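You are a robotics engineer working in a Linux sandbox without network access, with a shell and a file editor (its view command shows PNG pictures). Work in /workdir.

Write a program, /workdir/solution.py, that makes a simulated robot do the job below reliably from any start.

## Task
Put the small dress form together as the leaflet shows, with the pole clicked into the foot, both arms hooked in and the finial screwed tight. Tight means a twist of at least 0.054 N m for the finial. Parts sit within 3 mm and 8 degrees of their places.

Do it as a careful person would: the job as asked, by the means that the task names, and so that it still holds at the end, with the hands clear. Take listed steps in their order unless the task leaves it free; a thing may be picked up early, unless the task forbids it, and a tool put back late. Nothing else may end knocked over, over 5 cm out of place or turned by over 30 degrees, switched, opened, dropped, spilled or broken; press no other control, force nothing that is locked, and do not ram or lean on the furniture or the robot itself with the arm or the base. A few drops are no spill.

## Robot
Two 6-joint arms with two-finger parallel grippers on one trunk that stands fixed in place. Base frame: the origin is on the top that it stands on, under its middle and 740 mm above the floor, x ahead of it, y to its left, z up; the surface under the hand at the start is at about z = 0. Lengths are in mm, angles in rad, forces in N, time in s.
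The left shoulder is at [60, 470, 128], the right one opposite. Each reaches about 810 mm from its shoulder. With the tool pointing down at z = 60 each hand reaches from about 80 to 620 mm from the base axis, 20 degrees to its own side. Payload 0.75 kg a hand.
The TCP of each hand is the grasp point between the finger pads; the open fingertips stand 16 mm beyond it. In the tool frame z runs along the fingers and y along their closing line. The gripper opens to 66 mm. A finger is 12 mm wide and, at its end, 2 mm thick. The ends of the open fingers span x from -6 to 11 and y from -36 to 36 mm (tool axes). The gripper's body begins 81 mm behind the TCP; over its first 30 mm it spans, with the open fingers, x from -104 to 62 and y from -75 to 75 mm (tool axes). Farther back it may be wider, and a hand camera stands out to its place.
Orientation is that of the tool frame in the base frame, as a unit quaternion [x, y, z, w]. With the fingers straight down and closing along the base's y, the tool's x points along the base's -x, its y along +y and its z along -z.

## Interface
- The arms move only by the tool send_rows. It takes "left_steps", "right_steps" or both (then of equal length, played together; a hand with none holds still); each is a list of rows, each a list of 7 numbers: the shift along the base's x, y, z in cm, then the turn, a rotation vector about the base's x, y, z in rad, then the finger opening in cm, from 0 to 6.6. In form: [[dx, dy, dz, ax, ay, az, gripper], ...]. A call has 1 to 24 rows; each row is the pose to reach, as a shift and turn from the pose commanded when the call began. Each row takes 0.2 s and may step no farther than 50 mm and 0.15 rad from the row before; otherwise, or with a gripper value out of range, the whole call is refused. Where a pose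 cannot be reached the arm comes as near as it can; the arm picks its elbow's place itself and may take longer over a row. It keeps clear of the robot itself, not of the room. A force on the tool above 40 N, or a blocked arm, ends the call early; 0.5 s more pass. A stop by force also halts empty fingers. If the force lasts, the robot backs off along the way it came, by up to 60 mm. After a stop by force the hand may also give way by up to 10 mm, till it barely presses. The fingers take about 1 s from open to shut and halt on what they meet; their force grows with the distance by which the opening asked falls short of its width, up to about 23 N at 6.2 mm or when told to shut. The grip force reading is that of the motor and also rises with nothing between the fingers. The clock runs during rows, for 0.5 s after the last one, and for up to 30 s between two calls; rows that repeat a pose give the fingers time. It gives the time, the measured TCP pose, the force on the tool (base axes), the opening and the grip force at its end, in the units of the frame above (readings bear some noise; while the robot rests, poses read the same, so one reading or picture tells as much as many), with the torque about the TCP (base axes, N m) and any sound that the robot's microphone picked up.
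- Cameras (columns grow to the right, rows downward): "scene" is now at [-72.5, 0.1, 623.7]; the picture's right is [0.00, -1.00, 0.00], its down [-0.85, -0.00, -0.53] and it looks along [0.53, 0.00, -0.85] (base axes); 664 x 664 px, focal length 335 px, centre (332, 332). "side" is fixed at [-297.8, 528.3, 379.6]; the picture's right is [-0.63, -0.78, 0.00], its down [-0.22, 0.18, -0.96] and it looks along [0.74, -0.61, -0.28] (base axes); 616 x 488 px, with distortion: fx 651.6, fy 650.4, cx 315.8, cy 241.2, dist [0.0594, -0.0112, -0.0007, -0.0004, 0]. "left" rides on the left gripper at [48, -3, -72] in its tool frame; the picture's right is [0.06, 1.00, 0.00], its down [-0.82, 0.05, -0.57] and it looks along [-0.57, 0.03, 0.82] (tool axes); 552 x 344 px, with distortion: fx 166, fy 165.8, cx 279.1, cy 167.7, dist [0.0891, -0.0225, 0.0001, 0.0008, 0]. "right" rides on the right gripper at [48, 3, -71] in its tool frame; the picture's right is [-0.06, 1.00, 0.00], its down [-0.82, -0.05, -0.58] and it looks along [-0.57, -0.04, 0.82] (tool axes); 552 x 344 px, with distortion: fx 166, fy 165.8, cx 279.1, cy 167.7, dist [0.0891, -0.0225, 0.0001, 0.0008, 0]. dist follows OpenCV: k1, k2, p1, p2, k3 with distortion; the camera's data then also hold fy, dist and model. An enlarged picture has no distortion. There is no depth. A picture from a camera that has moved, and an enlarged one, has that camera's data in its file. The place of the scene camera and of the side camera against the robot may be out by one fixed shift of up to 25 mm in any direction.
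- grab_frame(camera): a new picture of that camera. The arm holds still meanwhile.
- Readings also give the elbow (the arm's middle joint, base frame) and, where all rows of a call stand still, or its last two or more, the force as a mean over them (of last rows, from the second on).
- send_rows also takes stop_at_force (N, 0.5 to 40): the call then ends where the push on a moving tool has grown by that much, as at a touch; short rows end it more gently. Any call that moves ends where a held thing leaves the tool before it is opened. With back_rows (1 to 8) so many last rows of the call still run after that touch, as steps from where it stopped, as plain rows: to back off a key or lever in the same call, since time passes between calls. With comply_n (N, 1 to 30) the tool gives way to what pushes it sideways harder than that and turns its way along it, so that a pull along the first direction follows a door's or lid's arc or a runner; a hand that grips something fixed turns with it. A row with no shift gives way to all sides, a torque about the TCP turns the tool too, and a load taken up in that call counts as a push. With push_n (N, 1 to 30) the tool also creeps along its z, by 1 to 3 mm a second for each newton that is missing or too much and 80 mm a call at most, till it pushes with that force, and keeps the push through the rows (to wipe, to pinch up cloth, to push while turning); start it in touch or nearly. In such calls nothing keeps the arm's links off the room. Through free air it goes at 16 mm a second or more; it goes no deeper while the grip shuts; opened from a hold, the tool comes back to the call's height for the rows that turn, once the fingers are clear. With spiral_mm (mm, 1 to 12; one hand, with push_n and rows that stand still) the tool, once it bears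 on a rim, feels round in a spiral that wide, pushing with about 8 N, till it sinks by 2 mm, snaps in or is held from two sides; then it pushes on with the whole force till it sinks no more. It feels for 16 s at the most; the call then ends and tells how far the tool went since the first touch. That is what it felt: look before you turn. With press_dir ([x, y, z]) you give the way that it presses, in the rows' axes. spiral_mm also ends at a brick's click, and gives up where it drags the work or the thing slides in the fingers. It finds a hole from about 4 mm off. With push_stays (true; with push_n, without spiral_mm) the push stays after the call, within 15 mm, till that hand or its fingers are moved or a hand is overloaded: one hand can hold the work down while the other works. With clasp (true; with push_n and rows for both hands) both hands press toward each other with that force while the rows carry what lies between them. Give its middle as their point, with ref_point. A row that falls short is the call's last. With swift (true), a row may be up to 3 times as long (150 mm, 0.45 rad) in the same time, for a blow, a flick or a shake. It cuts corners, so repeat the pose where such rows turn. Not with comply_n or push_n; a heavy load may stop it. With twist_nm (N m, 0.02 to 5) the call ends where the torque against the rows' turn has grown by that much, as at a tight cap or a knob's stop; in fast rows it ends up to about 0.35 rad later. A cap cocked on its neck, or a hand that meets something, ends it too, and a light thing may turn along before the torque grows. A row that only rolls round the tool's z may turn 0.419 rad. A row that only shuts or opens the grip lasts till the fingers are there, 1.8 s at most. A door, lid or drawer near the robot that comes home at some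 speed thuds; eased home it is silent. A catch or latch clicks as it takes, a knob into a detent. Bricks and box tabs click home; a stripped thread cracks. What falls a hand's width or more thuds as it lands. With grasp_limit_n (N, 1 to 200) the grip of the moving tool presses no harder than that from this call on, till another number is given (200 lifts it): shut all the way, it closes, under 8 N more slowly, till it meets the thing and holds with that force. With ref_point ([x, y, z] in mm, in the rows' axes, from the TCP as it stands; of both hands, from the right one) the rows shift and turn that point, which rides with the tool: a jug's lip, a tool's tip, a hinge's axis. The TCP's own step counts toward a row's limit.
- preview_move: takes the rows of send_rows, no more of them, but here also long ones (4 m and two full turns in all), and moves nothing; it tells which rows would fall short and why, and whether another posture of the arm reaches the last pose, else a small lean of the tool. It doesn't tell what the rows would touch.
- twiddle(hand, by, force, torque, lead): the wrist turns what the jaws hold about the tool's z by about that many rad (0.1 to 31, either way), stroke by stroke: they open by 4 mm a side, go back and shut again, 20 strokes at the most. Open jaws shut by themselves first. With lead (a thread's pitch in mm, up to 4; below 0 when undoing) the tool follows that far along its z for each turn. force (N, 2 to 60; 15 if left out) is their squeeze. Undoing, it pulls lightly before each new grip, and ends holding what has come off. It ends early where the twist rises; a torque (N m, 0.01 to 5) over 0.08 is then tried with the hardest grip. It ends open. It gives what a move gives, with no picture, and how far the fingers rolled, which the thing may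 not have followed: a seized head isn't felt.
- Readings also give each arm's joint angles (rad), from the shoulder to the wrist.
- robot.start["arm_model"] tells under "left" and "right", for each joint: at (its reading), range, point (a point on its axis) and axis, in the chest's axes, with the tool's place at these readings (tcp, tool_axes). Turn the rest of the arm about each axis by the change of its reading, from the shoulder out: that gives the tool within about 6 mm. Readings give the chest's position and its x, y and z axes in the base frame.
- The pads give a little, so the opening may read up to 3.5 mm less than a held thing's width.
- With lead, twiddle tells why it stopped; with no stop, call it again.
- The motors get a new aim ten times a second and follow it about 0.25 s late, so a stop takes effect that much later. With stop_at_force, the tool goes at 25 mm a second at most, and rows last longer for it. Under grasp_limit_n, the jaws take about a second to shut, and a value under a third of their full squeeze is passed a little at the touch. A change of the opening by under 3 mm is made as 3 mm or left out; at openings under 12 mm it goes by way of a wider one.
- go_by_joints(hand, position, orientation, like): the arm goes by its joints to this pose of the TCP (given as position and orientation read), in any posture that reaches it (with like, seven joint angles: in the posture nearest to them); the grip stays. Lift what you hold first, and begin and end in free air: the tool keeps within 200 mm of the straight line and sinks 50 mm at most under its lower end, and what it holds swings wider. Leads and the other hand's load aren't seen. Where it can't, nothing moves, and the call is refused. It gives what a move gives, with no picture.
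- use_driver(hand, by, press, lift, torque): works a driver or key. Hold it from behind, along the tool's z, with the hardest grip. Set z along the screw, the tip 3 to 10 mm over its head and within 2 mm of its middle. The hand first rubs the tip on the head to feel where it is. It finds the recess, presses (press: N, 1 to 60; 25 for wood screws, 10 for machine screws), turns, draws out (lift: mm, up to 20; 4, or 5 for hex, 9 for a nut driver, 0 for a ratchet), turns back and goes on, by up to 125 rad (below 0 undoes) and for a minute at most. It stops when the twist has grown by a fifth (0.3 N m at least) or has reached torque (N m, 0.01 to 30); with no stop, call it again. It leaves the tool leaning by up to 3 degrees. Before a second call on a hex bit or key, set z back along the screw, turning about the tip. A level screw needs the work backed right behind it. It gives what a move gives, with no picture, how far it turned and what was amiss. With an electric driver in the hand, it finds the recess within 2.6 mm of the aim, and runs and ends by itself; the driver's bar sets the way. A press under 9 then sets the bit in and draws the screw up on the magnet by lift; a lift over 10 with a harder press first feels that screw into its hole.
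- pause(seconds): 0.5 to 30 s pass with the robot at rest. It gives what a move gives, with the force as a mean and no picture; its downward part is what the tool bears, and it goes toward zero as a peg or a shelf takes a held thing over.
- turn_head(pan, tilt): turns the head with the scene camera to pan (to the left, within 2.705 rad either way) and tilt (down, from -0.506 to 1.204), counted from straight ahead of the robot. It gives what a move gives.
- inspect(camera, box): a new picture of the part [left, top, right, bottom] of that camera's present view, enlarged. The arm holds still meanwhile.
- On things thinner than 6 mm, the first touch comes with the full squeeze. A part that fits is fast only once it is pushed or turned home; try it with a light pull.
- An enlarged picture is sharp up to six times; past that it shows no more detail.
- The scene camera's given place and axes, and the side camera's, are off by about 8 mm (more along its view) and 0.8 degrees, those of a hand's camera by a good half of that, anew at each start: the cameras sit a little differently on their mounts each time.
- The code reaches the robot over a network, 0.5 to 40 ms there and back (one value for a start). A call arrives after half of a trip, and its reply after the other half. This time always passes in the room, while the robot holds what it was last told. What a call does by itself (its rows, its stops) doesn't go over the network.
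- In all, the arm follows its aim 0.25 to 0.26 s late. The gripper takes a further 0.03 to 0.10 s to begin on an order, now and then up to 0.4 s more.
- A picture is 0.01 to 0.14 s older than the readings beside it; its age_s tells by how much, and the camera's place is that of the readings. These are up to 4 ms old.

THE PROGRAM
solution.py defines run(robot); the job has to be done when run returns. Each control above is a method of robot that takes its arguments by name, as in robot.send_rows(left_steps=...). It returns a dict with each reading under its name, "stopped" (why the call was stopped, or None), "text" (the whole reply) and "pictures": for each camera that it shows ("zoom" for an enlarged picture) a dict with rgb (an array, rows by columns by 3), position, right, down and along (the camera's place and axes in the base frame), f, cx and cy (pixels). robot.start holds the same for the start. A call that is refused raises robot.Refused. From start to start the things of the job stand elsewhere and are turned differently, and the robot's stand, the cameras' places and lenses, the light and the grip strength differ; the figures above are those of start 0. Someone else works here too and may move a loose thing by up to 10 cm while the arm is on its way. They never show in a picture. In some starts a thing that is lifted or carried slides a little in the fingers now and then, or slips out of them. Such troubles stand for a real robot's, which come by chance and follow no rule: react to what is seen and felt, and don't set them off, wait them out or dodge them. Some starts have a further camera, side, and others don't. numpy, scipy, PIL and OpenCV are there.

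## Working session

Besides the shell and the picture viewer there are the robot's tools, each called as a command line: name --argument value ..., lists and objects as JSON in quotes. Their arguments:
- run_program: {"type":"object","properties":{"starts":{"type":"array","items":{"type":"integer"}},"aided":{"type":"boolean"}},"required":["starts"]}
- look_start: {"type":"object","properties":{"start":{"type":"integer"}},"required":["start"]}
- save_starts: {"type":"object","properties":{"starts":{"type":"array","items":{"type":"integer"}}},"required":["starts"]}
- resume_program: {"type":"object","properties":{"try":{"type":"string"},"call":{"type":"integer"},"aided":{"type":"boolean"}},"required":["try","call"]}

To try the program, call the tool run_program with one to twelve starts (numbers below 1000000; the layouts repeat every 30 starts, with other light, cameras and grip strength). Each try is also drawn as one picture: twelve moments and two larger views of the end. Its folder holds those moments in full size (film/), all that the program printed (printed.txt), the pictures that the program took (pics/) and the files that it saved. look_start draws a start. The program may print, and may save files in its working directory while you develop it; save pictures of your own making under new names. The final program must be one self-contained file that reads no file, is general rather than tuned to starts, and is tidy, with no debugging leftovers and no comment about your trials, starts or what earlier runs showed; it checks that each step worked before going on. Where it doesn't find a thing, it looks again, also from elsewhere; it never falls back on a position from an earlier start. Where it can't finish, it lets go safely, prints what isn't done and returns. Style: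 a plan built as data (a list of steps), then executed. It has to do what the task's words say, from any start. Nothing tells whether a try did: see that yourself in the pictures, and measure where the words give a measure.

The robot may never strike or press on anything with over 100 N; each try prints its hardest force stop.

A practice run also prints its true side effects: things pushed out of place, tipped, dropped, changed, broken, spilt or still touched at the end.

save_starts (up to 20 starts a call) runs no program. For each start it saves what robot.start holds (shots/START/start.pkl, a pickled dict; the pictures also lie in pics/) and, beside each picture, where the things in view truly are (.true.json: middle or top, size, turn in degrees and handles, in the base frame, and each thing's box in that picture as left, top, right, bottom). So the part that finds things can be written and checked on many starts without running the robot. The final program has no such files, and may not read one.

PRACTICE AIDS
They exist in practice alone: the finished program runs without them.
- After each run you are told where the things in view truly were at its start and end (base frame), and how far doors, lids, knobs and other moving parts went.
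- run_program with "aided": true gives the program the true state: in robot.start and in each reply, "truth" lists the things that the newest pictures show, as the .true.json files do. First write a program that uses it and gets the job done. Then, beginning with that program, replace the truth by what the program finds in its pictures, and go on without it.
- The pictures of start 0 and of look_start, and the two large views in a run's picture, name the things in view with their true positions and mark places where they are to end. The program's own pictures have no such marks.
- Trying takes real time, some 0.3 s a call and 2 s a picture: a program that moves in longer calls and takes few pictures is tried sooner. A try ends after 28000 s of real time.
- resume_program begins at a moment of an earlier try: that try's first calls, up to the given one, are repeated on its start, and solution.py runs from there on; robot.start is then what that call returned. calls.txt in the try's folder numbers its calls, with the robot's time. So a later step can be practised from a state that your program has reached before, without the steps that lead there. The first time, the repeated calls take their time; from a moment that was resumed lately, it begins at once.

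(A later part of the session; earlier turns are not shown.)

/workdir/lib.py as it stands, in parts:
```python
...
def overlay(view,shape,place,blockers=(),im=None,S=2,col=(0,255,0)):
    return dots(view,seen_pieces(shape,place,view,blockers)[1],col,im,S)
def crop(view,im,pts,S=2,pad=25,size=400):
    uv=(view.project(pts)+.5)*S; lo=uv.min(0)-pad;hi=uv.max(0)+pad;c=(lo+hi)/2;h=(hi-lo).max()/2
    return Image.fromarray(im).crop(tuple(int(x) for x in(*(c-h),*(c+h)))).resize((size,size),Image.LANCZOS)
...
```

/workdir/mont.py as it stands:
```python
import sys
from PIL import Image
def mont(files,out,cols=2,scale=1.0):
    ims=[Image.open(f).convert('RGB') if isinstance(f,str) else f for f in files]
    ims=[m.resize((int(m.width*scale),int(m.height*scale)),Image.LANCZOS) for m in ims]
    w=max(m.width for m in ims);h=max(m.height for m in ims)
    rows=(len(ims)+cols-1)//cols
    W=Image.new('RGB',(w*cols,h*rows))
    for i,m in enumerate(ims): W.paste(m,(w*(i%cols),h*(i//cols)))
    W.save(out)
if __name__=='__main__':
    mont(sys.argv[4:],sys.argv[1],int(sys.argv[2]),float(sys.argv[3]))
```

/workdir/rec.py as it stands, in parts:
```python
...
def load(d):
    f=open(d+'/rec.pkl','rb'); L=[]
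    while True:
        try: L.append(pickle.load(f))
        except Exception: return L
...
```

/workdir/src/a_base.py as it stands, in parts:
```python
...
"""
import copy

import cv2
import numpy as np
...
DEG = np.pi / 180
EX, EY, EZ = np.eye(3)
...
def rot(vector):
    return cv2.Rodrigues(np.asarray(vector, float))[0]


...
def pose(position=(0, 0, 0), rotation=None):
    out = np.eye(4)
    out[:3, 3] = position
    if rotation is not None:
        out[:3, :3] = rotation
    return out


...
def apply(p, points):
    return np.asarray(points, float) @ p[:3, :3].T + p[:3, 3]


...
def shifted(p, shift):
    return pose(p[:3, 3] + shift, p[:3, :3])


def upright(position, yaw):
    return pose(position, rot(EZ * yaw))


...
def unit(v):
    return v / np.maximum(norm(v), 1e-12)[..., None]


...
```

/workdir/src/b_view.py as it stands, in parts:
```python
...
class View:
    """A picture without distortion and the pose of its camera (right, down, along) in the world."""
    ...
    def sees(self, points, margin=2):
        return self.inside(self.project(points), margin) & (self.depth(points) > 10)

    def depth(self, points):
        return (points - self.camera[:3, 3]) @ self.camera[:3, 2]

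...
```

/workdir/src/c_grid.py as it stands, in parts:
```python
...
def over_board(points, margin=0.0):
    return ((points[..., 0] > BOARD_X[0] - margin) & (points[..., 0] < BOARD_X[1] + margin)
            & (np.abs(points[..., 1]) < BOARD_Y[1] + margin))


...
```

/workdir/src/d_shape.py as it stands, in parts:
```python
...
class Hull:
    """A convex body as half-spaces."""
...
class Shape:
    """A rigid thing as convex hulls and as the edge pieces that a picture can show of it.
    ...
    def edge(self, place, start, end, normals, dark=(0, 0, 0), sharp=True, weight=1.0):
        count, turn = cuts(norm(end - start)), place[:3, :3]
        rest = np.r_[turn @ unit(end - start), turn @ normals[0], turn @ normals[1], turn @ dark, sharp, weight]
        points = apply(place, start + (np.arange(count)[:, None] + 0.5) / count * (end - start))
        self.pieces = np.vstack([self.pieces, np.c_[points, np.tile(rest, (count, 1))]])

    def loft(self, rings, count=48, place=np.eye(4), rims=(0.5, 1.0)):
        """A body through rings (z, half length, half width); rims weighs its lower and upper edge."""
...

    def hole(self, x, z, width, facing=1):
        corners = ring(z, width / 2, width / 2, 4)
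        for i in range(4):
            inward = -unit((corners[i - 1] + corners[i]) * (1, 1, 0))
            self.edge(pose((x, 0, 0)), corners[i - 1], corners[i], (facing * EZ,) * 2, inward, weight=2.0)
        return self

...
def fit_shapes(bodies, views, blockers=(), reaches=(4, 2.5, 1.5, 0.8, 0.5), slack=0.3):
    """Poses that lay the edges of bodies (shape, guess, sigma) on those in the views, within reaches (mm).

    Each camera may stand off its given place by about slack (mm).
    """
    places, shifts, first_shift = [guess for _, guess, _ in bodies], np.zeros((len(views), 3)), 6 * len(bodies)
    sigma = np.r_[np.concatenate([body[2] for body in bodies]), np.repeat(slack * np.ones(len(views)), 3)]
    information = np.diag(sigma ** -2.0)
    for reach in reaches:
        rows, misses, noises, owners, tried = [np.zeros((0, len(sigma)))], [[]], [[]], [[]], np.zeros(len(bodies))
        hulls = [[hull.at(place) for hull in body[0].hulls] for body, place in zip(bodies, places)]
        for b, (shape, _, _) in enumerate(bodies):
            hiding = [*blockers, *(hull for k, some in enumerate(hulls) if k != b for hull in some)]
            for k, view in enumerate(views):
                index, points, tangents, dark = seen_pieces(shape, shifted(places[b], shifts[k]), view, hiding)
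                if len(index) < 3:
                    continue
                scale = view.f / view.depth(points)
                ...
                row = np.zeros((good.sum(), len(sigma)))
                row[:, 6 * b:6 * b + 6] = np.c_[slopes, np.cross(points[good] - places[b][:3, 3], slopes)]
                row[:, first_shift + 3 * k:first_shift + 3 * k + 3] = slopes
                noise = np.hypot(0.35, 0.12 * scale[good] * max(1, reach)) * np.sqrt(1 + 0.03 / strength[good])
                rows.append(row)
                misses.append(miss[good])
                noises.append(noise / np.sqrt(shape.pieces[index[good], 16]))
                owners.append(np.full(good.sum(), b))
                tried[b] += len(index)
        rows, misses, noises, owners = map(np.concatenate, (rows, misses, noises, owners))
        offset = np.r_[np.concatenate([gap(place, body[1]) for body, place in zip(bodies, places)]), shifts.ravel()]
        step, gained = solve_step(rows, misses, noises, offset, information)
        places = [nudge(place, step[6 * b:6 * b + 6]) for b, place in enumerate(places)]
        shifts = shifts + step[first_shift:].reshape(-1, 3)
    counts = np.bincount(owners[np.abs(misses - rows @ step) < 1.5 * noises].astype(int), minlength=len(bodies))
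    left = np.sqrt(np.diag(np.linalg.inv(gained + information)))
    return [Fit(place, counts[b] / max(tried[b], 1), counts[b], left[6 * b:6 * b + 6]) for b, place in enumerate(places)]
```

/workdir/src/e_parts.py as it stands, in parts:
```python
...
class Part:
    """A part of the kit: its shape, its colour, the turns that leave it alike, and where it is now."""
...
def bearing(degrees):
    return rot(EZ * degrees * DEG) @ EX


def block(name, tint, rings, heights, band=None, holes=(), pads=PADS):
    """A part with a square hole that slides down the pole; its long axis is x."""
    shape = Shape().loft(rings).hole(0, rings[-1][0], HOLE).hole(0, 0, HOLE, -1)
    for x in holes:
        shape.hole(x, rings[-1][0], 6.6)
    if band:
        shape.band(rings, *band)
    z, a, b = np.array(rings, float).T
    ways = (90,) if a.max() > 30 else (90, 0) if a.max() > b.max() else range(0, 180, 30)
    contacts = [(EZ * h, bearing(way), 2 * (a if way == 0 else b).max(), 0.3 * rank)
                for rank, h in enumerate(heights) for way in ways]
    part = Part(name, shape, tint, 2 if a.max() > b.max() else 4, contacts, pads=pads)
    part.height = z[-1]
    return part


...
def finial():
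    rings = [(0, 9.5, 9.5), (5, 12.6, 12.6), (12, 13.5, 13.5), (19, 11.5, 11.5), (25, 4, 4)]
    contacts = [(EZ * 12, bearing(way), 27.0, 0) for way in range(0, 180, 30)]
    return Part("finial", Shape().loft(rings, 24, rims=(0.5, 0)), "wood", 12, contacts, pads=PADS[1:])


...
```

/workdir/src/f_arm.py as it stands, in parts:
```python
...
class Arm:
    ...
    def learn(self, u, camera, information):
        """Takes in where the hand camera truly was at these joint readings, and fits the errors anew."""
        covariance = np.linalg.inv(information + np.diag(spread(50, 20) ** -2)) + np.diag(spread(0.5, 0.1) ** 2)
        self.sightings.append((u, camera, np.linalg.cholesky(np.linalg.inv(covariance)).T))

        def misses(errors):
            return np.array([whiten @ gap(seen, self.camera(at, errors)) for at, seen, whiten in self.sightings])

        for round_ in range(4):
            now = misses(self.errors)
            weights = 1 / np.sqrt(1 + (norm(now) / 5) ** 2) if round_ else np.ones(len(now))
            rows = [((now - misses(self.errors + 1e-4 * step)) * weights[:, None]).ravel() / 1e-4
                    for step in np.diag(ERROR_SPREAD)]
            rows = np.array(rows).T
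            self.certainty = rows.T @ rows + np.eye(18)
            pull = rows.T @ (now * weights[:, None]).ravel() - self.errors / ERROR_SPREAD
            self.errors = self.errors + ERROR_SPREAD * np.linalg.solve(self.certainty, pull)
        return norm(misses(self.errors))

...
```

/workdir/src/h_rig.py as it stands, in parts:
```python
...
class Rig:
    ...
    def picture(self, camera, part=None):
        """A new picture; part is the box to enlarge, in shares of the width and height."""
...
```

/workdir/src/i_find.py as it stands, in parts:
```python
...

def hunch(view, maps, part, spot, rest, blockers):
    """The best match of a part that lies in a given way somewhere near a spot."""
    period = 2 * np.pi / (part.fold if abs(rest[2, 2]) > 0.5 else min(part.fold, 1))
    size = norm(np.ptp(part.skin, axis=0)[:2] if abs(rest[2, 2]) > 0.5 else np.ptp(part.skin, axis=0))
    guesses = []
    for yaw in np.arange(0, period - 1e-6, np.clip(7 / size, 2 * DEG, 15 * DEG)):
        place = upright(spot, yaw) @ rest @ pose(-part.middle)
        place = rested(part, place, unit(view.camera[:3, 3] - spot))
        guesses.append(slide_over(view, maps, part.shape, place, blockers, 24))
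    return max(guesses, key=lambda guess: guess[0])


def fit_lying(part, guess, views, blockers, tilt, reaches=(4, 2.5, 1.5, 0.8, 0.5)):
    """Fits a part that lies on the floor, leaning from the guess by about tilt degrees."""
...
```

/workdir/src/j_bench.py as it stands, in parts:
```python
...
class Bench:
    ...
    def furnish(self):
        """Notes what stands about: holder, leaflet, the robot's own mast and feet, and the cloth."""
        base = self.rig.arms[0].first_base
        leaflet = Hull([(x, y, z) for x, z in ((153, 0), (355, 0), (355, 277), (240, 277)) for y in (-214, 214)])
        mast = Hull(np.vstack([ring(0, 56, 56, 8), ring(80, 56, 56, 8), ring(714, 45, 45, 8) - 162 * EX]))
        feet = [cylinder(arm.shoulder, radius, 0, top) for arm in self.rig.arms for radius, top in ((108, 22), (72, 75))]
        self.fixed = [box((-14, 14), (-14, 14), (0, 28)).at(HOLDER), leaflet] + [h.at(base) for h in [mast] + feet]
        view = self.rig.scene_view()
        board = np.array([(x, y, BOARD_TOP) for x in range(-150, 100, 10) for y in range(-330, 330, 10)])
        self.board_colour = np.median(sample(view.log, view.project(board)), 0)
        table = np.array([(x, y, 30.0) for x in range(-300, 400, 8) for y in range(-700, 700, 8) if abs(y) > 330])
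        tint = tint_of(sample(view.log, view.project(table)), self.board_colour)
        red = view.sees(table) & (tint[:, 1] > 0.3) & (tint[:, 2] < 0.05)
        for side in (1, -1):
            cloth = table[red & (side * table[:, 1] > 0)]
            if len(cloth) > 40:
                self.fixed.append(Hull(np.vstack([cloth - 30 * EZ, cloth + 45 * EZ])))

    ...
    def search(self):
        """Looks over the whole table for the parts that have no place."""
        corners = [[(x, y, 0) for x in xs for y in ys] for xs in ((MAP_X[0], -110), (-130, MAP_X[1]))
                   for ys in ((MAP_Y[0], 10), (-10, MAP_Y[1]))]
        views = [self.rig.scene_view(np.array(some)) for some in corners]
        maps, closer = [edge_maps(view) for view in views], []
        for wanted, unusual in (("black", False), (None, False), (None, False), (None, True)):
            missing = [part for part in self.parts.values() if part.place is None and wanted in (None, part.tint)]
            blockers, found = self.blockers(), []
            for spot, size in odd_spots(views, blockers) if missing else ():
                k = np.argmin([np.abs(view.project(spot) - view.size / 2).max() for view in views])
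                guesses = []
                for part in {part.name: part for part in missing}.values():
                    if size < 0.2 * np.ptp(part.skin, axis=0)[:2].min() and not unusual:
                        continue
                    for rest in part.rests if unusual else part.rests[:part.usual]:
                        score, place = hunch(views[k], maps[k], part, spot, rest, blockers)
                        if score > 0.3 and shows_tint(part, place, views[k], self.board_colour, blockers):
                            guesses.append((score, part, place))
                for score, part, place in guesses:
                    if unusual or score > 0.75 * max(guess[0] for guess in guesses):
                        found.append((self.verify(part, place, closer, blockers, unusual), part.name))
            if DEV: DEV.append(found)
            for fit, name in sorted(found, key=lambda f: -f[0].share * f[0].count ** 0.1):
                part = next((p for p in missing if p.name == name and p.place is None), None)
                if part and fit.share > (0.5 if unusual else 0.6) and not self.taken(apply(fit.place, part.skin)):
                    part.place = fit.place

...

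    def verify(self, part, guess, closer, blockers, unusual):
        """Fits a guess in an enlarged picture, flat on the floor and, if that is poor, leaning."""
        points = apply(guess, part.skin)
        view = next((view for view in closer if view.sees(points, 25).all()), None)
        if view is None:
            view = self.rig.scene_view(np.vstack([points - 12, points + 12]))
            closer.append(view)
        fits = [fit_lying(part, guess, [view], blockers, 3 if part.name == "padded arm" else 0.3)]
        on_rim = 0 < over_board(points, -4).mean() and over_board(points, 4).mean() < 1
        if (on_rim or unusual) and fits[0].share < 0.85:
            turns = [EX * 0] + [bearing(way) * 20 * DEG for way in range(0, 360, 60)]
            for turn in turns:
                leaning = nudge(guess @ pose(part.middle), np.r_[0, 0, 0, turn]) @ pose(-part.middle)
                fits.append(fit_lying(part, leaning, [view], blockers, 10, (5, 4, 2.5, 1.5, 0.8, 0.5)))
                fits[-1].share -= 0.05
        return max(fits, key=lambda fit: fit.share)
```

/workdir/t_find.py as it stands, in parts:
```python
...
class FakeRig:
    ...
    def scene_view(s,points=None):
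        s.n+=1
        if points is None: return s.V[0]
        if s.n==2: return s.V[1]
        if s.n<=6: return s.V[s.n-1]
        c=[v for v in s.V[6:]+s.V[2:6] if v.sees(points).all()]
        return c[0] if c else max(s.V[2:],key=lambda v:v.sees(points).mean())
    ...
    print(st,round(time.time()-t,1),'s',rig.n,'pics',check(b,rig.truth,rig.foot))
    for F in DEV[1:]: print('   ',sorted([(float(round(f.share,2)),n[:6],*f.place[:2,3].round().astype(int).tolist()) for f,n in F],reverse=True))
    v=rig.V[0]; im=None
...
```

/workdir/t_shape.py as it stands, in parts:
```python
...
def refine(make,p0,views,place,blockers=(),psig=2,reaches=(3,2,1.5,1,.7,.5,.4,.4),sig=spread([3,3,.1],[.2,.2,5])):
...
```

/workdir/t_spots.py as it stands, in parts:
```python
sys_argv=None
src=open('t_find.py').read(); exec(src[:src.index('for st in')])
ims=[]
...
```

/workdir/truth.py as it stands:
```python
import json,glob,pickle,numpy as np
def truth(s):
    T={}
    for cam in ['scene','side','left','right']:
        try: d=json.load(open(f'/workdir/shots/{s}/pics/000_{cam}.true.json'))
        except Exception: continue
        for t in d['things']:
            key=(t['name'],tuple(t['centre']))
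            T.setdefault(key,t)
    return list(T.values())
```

View /workdir/m1.png

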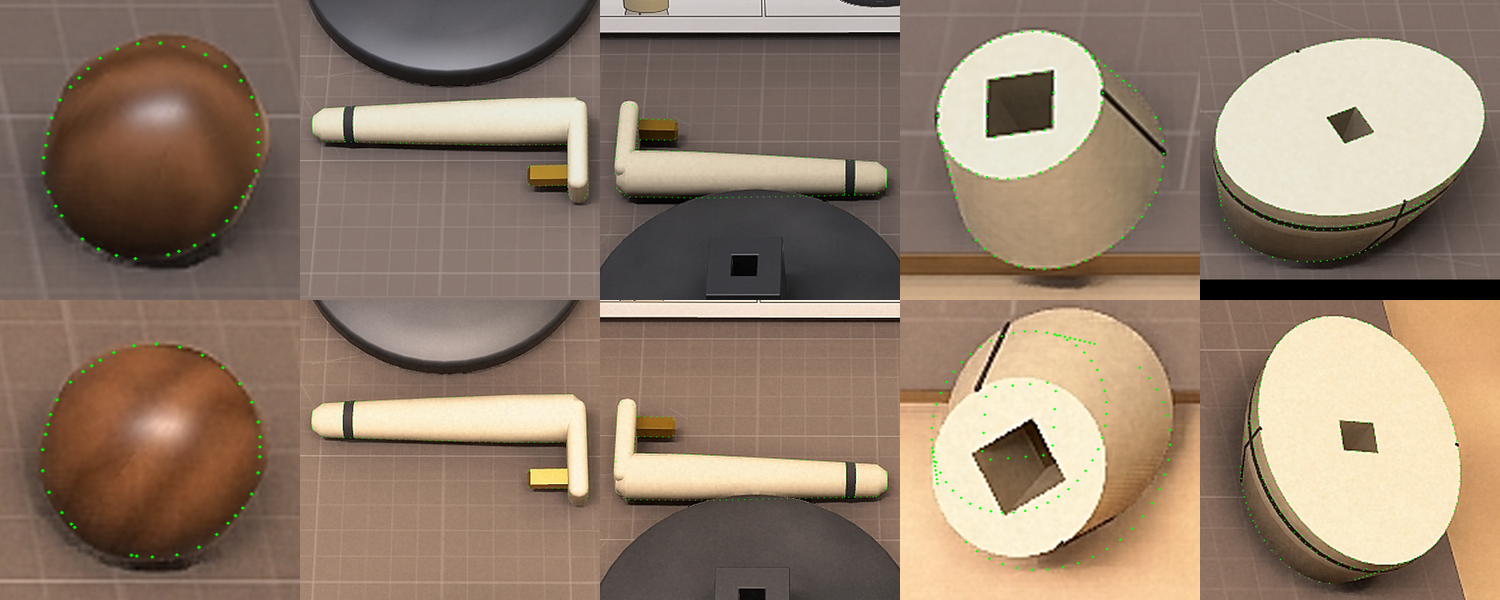

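```bash
cd /workdir; cat > t8.py <<'EOF'
from lib import *
from truth import truth
V0=pickle.load(open('views0.pkl','rb')); print([(k,n) for k,(p,c,n) in V0.items()])
t=[t for t in truth(0) if t['name']=='finial'][0]; print(t)
c=np.array(t['centre'])-(380,-40,0); ims=[]
for k,(p,cam,n) in V0.items():
    v=View(p,cam)
    if v.sees(c[None],20).all() and v.f/v.depth(c[None])[0]>1.5:
        ims.append(crop(v,cv2.resize(v.rgb.astype(np.uint8),None,fx=3,fy=3,interpolation=cv2.INTER_CUBIC),box((-15,15),(-15,15),(-13,13)).corners+c,3,10,300)); print(k,unit(cam[:3,3]-c))
mont(ims,'m1.png',5,1)
EOF
python3 t8.py
```

```text
[('sc wooden stem', 152), ('sc hip block', 177), ('sc waist block', 234), ('sc chest block', 138), ('sc shoulder block', 140), ('sc neck block', 33), ('sc neck plate', 64), ('sc padded arm', 138), ('sc padded arm2', 145), ('sc square pole', 124), ('sc finial', 210), ('sc dress form foot', 189), ('sc poletop', 45), ('sc holder', 181), ('z left hip block 0', 225), ('z left hip block 35', 184), ('z left shoulder block 0', 223), ('z left shoulder block 35', 206), ('z left neck plate 0', 150), ('z left neck plate 35', 94), ('z left finial 0', 201), ('z left finial 35', 207), ('z right wooden stem 0', 165), ('z right wooden stem 35', 126), ('z right waist block 0', 272), ('z right waist block 35', 193), ('z right chest block 0', 148), ('z right chest block 35', 196), ('z right neck block 0', 61), ('z right neck block 35', 58), ('z right dress form foot 0', 165), ('z right dress form foot 35', 138), ('z right padded arm 0', 175), ('z right padded arm 35', 140)]
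{'name': 'finial', 'centre': [418.0, 115.0, 22.0], 'size': [27.0, 27.0, 25.0], 'yaw': -101.0, 'tilt': 0, 'foot_top_z': [9.0, 34.0], 'box': [279, 284, 291, 297]}
sc hip block [-0.62 -0.14  0.77]
sc finial [-0.62 -0.14  0.77]
sc holder [-0.62 -0.14  0.77]
z left hip block 35 [-0.92  0.2   0.32]
z left finial 0 [-0.42  0.22  0.88]
z left finial 35 [-0.43  0.2   0.88]
z right dress form foot 35 [-0.47 -0.83  0.3 ]
```

View /workdir/m1.png

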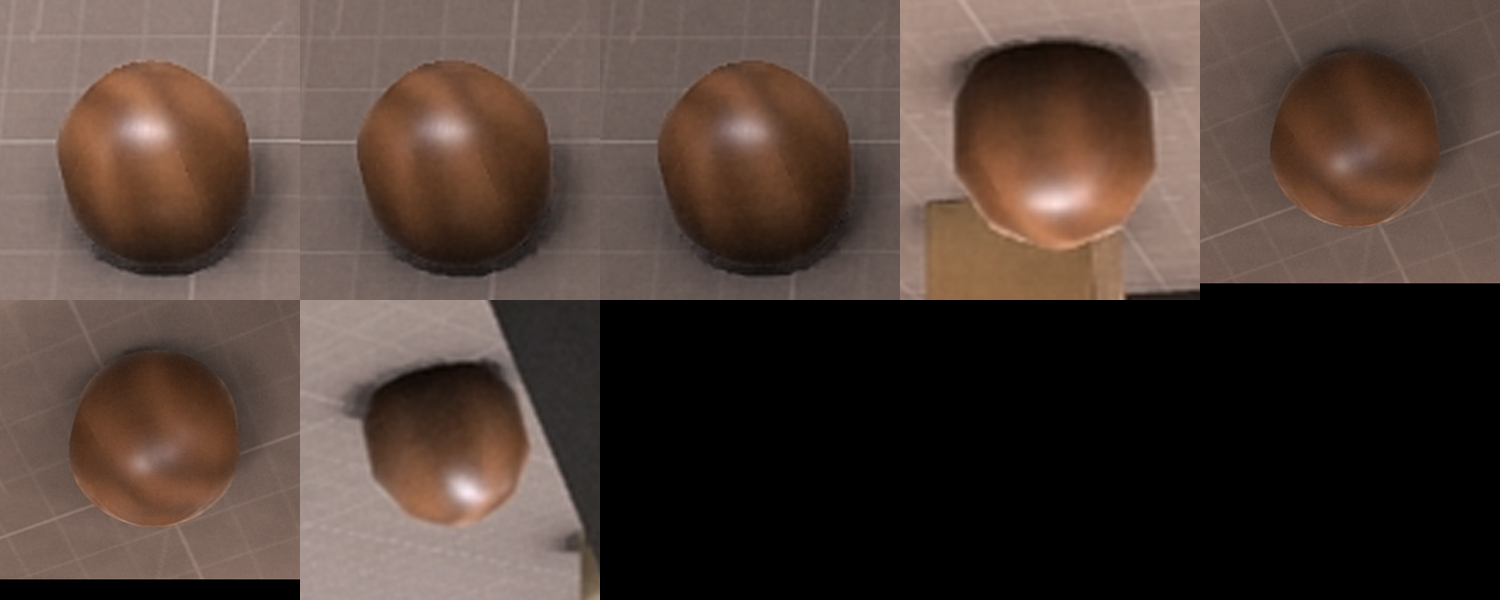

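```bash
cd /workdir; cat > t8.py <<'EOF'
from t_shape import *
t=[t for t in truth(0) if t['name']=='finial'][0]
c=np.array(t['centre'])-(380,-40,0)
views=[View(*V0[k][:2]) for k in('sc finial','z left hip block 35','z left finial 0','z left finial 35','z right dress form foot 35')]
mk=lambda p:Shape().loft([(0,p[0],p[0]),(p[1],p[2],p[2]),(p[3],p[4],p[4]),(p[5],p[6],p[6]),(25,p[7],p[7])],32,rims=(.5,0))
p,sd,pl,sh,s=refine(mk,[10.5,5,13,14,13.5,21,9,2.5],views,upright((c[0],c[1],9),0),psig=1.5); print(p,sd,pl[:3,3],sh)
mont([crop(v,overlay(v,s,shifted(pl,d),S=4),apply(pl,s.pieces[:,:3]),4,size=300) for v,d in zip(views,sh)],'m1.png',5,1)
EOF
python3 t8.py
```

```text
[10.57  4.43 13.04 13.8  13.56 20.96  9.66  4.01] [0.16 0.23 0.06 0.18 0.04 0.26 0.18 0.33] [ 37.76 155.13   8.96] [[ 0.3  -0.1   0.23]
 [ 0.03  0.22 -0.08]
 [-0.12 -0.02 -0.01]
 [-0.16 -0.07 -0.08]
 [-0.05 -0.03 -0.16]]
```

View /workdir/m1.png

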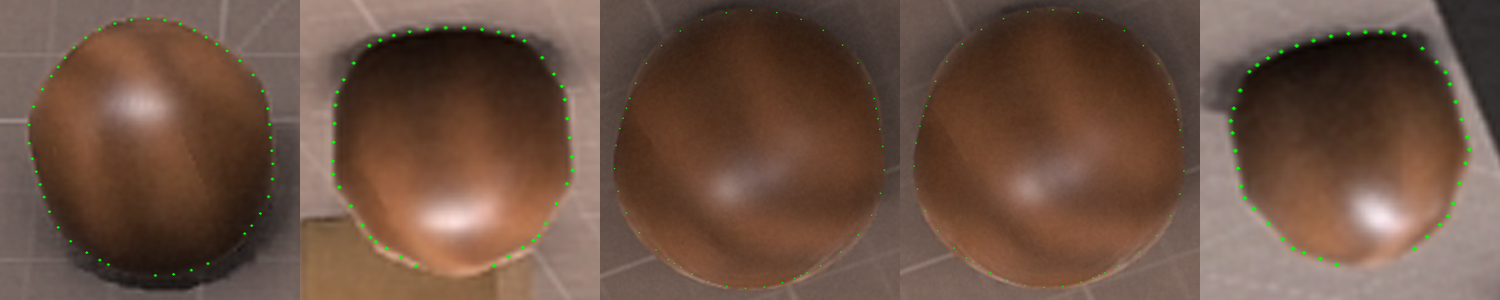

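```bash
cd /workdir; python3 - <<'EOF'
s=open('src/e_parts.py').read()
s=s.replace('''    rings = [(0, 9.5, 9.5), (5, 12.6, 12.6), (12, 13.5, 13.5), (19, 11.5, 11.5), (25, 4, 4)]
    contacts = [(EZ * 12, bearing(way), 27.0, 0) for way in range(0, 180, 30)]
    return Part("finial", Shape().loft(rings, 24, rims=(0.5, 0))''','''    rings = [(z, r, r) for z, r in ((0, 10.5), (4.5, 13), (14, 13.5), (21, 9.6), (25, 4))]
    contacts = [(EZ * 12, bearing(way), 27.0, 0) for way in range(0, 180, 30)]
    return Part("finial", Shape().loft(rings, 32, rims=(0.5, 0))''')
s=s.replace('''    z, a, b = np.array(rings, float).T
    ways =''','''    z, a, b = np.array(rings, float).T
    if 0 < a.max() - b.max() < 3:
        shape.seams(rings)
    ways =''')
open('src/e_parts.py','w').write(s)
s=open('src/d_shape.py').read()
s=s.replace('''    def hole(self, x''','''    def seams(self, rings):
        """Dark lines up the two broad sides of a loft."""
        (low, _, wide), (high, _, narrow) = rings[0], rings[-1]
        for y in (1, -1):
            normal = unit(np.array([0, y * (high - low), wide - narrow]))
            for x in (0.5, -0.5):
                ends = np.array([(x, y * (wide + 0.2), low), (x, y * (narrow + 0.2), high)])
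                self.edge(np.eye(4), *ends, (normal, normal), -2 * x * EX, weight=2.0)
        return self

    def hole(self, x''')
s=s.replace("rows, misses, noises, owners, tried = [np.zeros((0, len(sigma)))], [[]], [[]], [[]], np.zeros(len(bodies))",
"rows, tried = [np.zeros((0, len(sigma)))], np.zeros(len(bodies))\n        misses, noises, owners, marks = [[]], [[]], [[]], [[]]")
s=s.replace('''                tried[b] += len(index)
        rows, misses, noises, owners = map(np.concatenate, (rows, misses, noises, owners))''','''                marks.append(np.minimum(strength[good] / 0.07, 1))
                tried[b] += len(index)
        rows, misses, noises, owners, marks = map(np.concatenate, (rows, misses, noises, owners, marks))''')
s=s.replace("counts = np.bincount(owners[np.abs(misses - rows @ step) < 1.5 * noises].astype(int), minlength=len(bodies))",
"counts = np.bincount(owners.astype(int), marks * (np.abs(misses - rows @ step) < 2 * noises), len(bodies))")
open('src/d_shape.py','w').write(s)
s=open('src/i_find.py').read()
s=s.replace("place, blockers, 24))","place, blockers, 18 + size / 5))")
open('src/i_find.py','w').write(s)
s=open('src/j_bench.py').read()
s=s.replace('''                fits[-1].share -= 0.05
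        return max(fits, key=lambda fit: fit.share)''','''                fits[-1].share -= 0.05
        best = max(fits, key=lambda fit: fit.share)
        if part.name == "neck block":
            best = max(best, fit_lying(part, best.place @ upright((0, 0, 0), np.pi / 2), [view], blockers, 0.3),
                       key=lambda fit: fit.share)
        return best''')
open('src/j_bench.py','w').write(s)
s=open('t_find.py').read()
s=s.replace("for f,n in F],reverse","for f,n in F if f.share>.35],reverse")
open('t_find.py','w').write(s)
EOF
python3 t_find.py 7 12 21 25 29
```

```text
7 pole 0.9 0.5
7 28.5 s 16 pics ['second arm [-1.6  0.4  2.4] yaw 0 tilt 87/88']
    [(0.89, 'foot', 0, 0)]
    [(1.0, 'neck p', 71, -121), (0.95, 'padded', -111, -49), (0.95, 'padded', -111, -49), (0.94, 'waist ', 95, -220), (0.94, 'should', -10, 125), (0.94, 'should', -10, 125), (0.94, 'should', -10, 125), (0.94, 'hip bl', 10, 260), (0.94, 'hip bl', 10, 260), (0.94, 'hip bl', 10, 260), (0.94, 'finial', 86, -315), (0.92, 'wooden', -104, -113), (0.92, 'neck b', -156, 169), (0.9, 'padded', -110, -49), (0.86, 'padded', 96, 50), (0.86, 'padded', 96, 50), (0.85, 'padded', 96, 50), (0.79, 'padded', 49, 49), (0.79, 'chest ', -29, -267), (0.77, 'padded', -64, -50), (0.77, 'padded', -64, -50), (0.73, 'padded', -66, -51), (0.62, 'padded', 98, 42), (0.57, 'chest ', 13, 260), (0.54, 'padded', 50, 44), (0.49, 'hip bl', -31, -265), (0.48, 'finial', -103, -116), (0.43, 'neck b', 88, 44), (0.43, 'neck b', 88, 44)]
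    []
    []
12 pole 0.85 0.4
12 55.6 s 13 pics ['second arm [-0.6  0.6  1.5] yaw 0 tilt 87/88', 'neck [-0.4 -5.9  4. ] yaw -82 tilt 166/34']
    [(0.89, 'foot', 1, 0), (0.45, 'foot', -403, -490)]
    [(0.99, 'neck p', 53, 119), (0.94, 'padded', -112, -50), (0.94, 'padded', -112, -50), (0.94, 'padded', -112, -50), (0.94, 'finial', -93, -215), (0.91, 'should', 43, 294), (0.91, 'should', 43, 294), (0.89, 'wooden', -118, -104), (0.89, 'waist ', 107, -153), (0.89, 'waist ', 107, -153), (0.82, 'chest ', 1, -186), (0.8, 'padded', 97, 50), (0.8, 'padded', 97, 50), (0.77, 'padded', -62, -49), (0.75, 'padded', 96, 51), (0.65, 'padded', 50, 49), (0.58, 'padded', -112, -54), (0.52, 'neck b', -183, 204), (0.52, 'hip bl', -1, -185), (0.48, 'finial', -119, -102), (0.47, 'chest ', -85, 326), (0.47, 'chest ', -86, 327), (0.41, 'padded', 94, -31), (0.4, 'neck b', 88, 44), (0.37, 'padded', 47, 33), (0.36, 'padded', -400, 299), (0.35, 'finial', -105, -44), (0.35, 'finial', -105, -44)]
    [(0.52, 'neck b', -183, 204)]
    [(0.91, 'hip bl', -92, 319), (0.91, 'hip bl', -92, 318), (0.6, 'hip bl', -100, 309), (0.59, 'neck b', -179, 186), (0.58, 'neck b', -178, 188), (0.55, 'neck b', -182, 204), (0.52, 'neck b', -183, 204)]
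21 pole 0.87 0.4
21 32.2 s 14 pics []
    [(0.88, 'foot', 0, 0)]
    [(0.96, 'waist ', 89, -305), (0.96, 'neck p', 75, -184), (0.92, 'padded', -112, -50), (0.92, 'padded', -112, -50), (0.92, 'hip bl', -175, 255), (0.91, 'wooden', -68, -120), (0.91, 'should', 47, 220), (0.91, 'should', 47, 220), (0.91, 'neck b', -160, 173), (0.91, 'finial', 63, 131), (0.83, 'chest ', -92, -203), (0.77, 'padded', 97, 50), (0.77, 'padded', 97, 50), (0.77, 'padded', -64, -50), (0.64, 'padded', 48, 48), (0.63, 'padded', 49, 50), (0.59, 'finial', -69, -122), (0.57, 'chest ', -172, 258), (0.5, 'padded', -65, -49), (0.39, 'hip bl', -93, -203)]
    []
    []
25 pole 0.93 0.4
25 41.3 s 23 pics ['neck [ 0.3 -5.1  3.7] yaw -15 tilt 173/27']
    [(0.91, 'foot', 0, 0)]
    [(0.98, 'neck p', 18, 115), (0.97, 'padded', -112, -50), (0.97, 'padded', -112, -50), (0.97, 'padded', -112, -50), (0.97, 'padded', -112, -50), (0.96, 'finial', 64, -254), (0.92, 'waist ', 180, -271), (0.92, 'should', 63, 204), (0.9, 'hip bl', -50, 209), (0.88, 'wooden', -94, -142), (0.83, 'padded', 98, 50), (0.82, 'padded', 98, 50), (0.82, 'padded', 98, 50), (0.78, 'padded', -64, -50), (0.77, 'padded', -63, -50), (0.75, 'chest ', 3, -314), (0.74, 'padded', 49, 49), (0.69, 'padded', 50, 50), (0.62, 'chest ', -49, 210), (0.61, 'finial', 24, 437), (0.5, 'hip bl', 1, -313), (0.49, 'neck b', -176, 140), (0.49, 'finial', -96, -143), (0.37, 'padded', 94, -32), (0.37, 'padded', -116, 31), (0.36, 'padded', 91, -35)]
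    [(0.49, 'neck b', -176, 140)]
    [(1.0, 'neck b', 11, -310), (0.75, 'neck b', -180, 136), (0.49, 'neck b', -176, 140)]
29 pole 0.84 0.4
29 45.6 s 26 pics ['neck [-0.5 -3.2  2. ] yaw -65 tilt 180/34']
    [(0.88, 'foot', 0, 0)]
    [(1.0, 'finial', -56, 136), (0.99, 'neck p', 55, -141), (0.94, 'waist ', 79, -304), (0.94, 'waist ', 79, -304), (0.94, 'should', 55, 303), (0.94, 'should', 55, 303), (0.92, 'padded', -112, -50), (0.92, 'padded', -112, -50), (0.92, 'padded', -112, -50), (0.91, 'wooden', -90, -148), (0.86, 'padded', 98, 50), (0.86, 'padded', 98, 50), (0.86, 'padded', 98, 50), (0.84, 'padded', 98, 50), (0.84, 'hip bl', -118, 278), (0.79, 'padded', -63, -50), (0.74, 'padded', 49, 49), (0.74, 'chest ', -71, -271), (0.71, 'padded', 50, 50), (0.66, 'wooden', 29, 444), (0.63, 'chest ', -117, 279), (0.52, 'finial', 23, 437), (0.51, 'wooden', -61, 134), (0.51, 'finial', -92, -148), (0.5, 'hip bl', -72, -270), (0.47, 'neck b', -171, 119), (0.39, 'padded', -66, 33), (0.37, 'padded', -65, -36)]
    [(0.47, 'neck b', -171, 119)]
    [(0.65, 'neck b', 11, 439), (0.65, 'neck b', -177, 119), (0.47, 'neck b', -171, 119)]
```

```bash
cd /workdir; python3 - <<'EOF'
s=open('src/i_find.py').read()
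s=s.replace('''def hunch(view, maps, part, spot, rest, blockers):
    """The best match of a part that lies in a given way somewhere near a spot."""''','''def tips_at(spot, reach):
    """The turns by which a thing near a spot may lie tipped over the rim of the board."""
    ways = [way for way in (EX, -EX, EY, -EY) if over_board(spot - reach * way) and not over_board(spot + reach * way)]
    return [np.zeros(3)] + [np.cross(EZ, way) * angle * DEG for way in ways for angle in (11, 22, 33)]


def hunch(view, maps, part, spot, rest, tip, blockers):
    """The best match of a part that lies in a given way somewhere near a spot."""''')
s=s.replace("place = upright(spot, yaw) @ rest @ pose(-part.middle)","place = pose(spot, rot(tip) @ rot(EZ * yaw)) @ rest @ pose(-part.middle)")
open('src/i_find.py','w').write(s)
s=open('src/j_bench.py').read()
s=s.replace('''                    for rest in part.rests if unusual else part.rests[:part.usual]:
                        score, place = hunch(views[k], maps[k], part, spot, rest, blockers)
''','''                    tips = tips_at(spot, 45 * (wanted is None and part.tint == "cream" and round_ > 1))
                    for rest, tip in product(part.rests if unusual else part.rests[:part.usual], tips):
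                        score, place = hunch(views[k], maps[k], part, spot, rest, tip, blockers)
''')
s=s.replace('''        for wanted, unusual in (("black", False), (None, False), (None, False), (None, True)):
            missing = [part for part in self.parts.values() if part.place is None and wanted in (None, part.tint)]
''','''        for round_ in range(4):
            missing = [part for part in self.parts.values() if part.place is None and (round_ or part.name == "foot")]
            unusual = round_ == 3
''').replace('45 * (wanted is None and part.tint == "cream" and round_ > 1)','45 * (round_ > 1)')
s=s.replace("if unusual or score > 0.75 * max(guess[0] for guess in guesses):","if score > (0.75 if round_ < 2 else 0.6) * max(guess[0] for guess in guesses):")
s=s.replace("closer, blockers, unusual), part.name))","closer, blockers, round_ > 1), part.name))")
s=s.replace("if part and fit.share > (0.5 if unusual else 0.6) and not","if part and fit.share > (0.55 if unusual else 0.7) and fit.count > 18 and not")
a=s.index("    def verify")
s=s[:a]+'''    def verify(self, part, guess, closer, blockers, leaning):
        """Fits a guess in an enlarged picture."""
        points = apply(guess, part.skin)
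        view = next((view for view in closer if view.sees(points, 25).all()), None)
        if view is None:
            view = self.rig.scene_view(np.vstack([points - 12, points + 12]))
            closer.append(view)
        tilt = 6 if leaning else 3 if part.name == "padded arm" else 0.3
        turns = (0, 1) if part.name == "neck block" else (0,)
        return max((fit_lying(part, guess @ upright((0, 0, 0), k * np.pi / 2), [view], blockers, tilt) for k in turns),
                   key=lambda fit: fit.share)
'''
s=s.replace("self.fixed.append(Hull(np.vstack([cloth - 30 * EZ, cloth + 45 * EZ])))","self.fixed.append(Hull(np.vstack([cloth + corner for corner in box((-20, 20), (-12, 12), (-30, 45)).corners])))")
open('src/j_bench.py','w').write(s)
s=open('src/a_base.py').read()
s=s.replace("import copy\n","import copy\nfrom itertools import product\n")
open('src/a_base.py','w').write(s)
EOF
python3 t_find.py 12 21 25 29
```

```text
12 pole 0.85 0.4
12 37.1 s 13 pics ['second arm [-0.6  0.6  1.5] yaw 0 tilt 87/88', 'neck [-0.3 -0.6  1.2] yaw -5 tilt 34/34']
    [(0.89, 'foot', 1, 0), (0.45, 'foot', -403, -490)]
    [(0.99, 'neck p', 53, 119), (0.94, 'padded', -112, -50), (0.94, 'padded', -112, -50), (0.94, 'padded', -112, -50), (0.94, 'finial', -93, -215), (0.91, 'should', 43, 294), (0.91, 'should', 43, 294), (0.91, 'hip bl', -92, 319), (0.89, 'wooden', -118, -104), (0.89, 'waist ', 107, -153), (0.89, 'waist ', 107, -153), (0.82, 'chest ', 1, -186), (0.8, 'padded', 97, 50), (0.8, 'padded', 97, 50), (0.77, 'padded', -62, -49), (0.75, 'padded', 96, 51), (0.65, 'padded', 50, 49), (0.58, 'padded', -112, -54), (0.52, 'hip bl', -1, -185), (0.48, 'finial', -119, -102), (0.41, 'padded', 94, -31), (0.4, 'neck b', 88, 44), (0.4, 'chest ', -90, 321), (0.37, 'padded', 47, 33), (0.36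, 'padded', -400, 299), (0.35, 'finial', -105, -44), (0.35, 'finial', -105, -44)]
    [(0.92, 'neck b', -170, 192), (0.92, 'neck b', -170, 192), (0.5, 'neck b', -173, 192)]
    []
21 pole 0.87 0.4
21 34.4 s 14 pics []
    [(0.88, 'foot', 0, 0)]
    [(0.96, 'waist ', 89, -305), (0.96, 'neck p', 75, -184), (0.92, 'padded', -112, -50), (0.92, 'padded', -112, -50), (0.91, 'wooden', -68, -120), (0.91, 'should', 47, 220), (0.91, 'should', 47, 220), (0.91, 'neck b', -160, 173), (0.91, 'finial', 63, 131), (0.83, 'chest ', -92, -203), (0.77, 'padded', 97, 50), (0.77, 'padded', 97, 50), (0.77, 'padded', -64, -50), (0.64, 'padded', 48, 48), (0.63, 'padded', 49, 50), (0.59, 'finial', -69, -122), (0.5, 'padded', -65, -49), (0.5, 'hip bl', -181, 255), (0.41, 'chest ', -182, 258), (0.39, 'hip bl', -93, -203)]
    [(0.97, 'hip bl', -175, 255), (0.97, 'hip bl', -175, 255), (0.97, 'hip bl', -175, 255), (0.97, 'hip bl', -175, 255)]
    []
25 pole 0.93 0.4
25 38.0 s 18 pics []
    [(0.91, 'foot', 0, 0)]
    [(0.98, 'neck p', 18, 115), (0.97, 'padded', -112, -50), (0.97, 'padded', -112, -50), (0.97, 'padded', -112, -50), (0.97, 'padded', -112, -50), (0.96, 'finial', 64, -254), (0.92, 'waist ', 180, -271), (0.92, 'should', 63, 204), (0.9, 'hip bl', -50, 209), (0.88, 'wooden', -94, -142), (0.83, 'padded', 98, 50), (0.82, 'padded', 98, 50), (0.82, 'padded', 98, 50), (0.78, 'padded', -64, -50), (0.77, 'padded', -63, -50), (0.75, 'chest ', 3, -314), (0.74, 'padded', 49, 49), (0.69, 'padded', 50, 50), (0.62, 'chest ', -49, 210), (0.5, 'hip bl', 1, -313), (0.49, 'finial', -96, -143), (0.4, 'neck b', -175, 138), (0.37, 'padded', 94, -32), (0.37, 'padded', -116, 31), (0.36, 'padded', 91, -35)]
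    [(0.86, 'neck b', -174, 141), (0.85, 'neck b', -174, 141), (0.62, 'neck b', -176, 138), (0.48, 'neck b', -175, 141)]
    []
29 pole 0.84 0.4
29 42.0 s 20 pics []
    [(0.88, 'foot', 0, 0)]
    [(1.0, 'finial', -56, 136), (0.99, 'neck p', 55, -141), (0.94, 'waist ', 79, -304), (0.94, 'waist ', 79, -304), (0.94, 'should', 55, 303), (0.94, 'should', 55, 303), (0.92, 'padded', -112, -50), (0.92, 'padded', -112, -50), (0.92, 'padded', -112, -50), (0.91, 'wooden', -90, -148), (0.86, 'padded', 98, 50), (0.86, 'padded', 98, 50), (0.86, 'padded', 98, 50), (0.84, 'padded', 98, 50), (0.84, 'hip bl', -118, 278), (0.79, 'padded', -63, -50), (0.74, 'padded', 49, 49), (0.74, 'chest ', -71, -271), (0.71, 'padded', 50, 50), (0.63, 'chest ', -117, 279), (0.51, 'wooden', -61, 134), (0.51, 'finial', -92, -148), (0.5, 'hip bl', -72, -270), (0.47, 'neck b', -171, 119), (0.39, 'padded', -66, 33), (0.37, 'padded', -65, -36)]
    [(0.83, 'neck b', -170, 122), (0.83, 'neck b', -170, 122), (0.6, 'neck b', -171, 119), (0.51, 'neck b', -171, 122)]
    []
```

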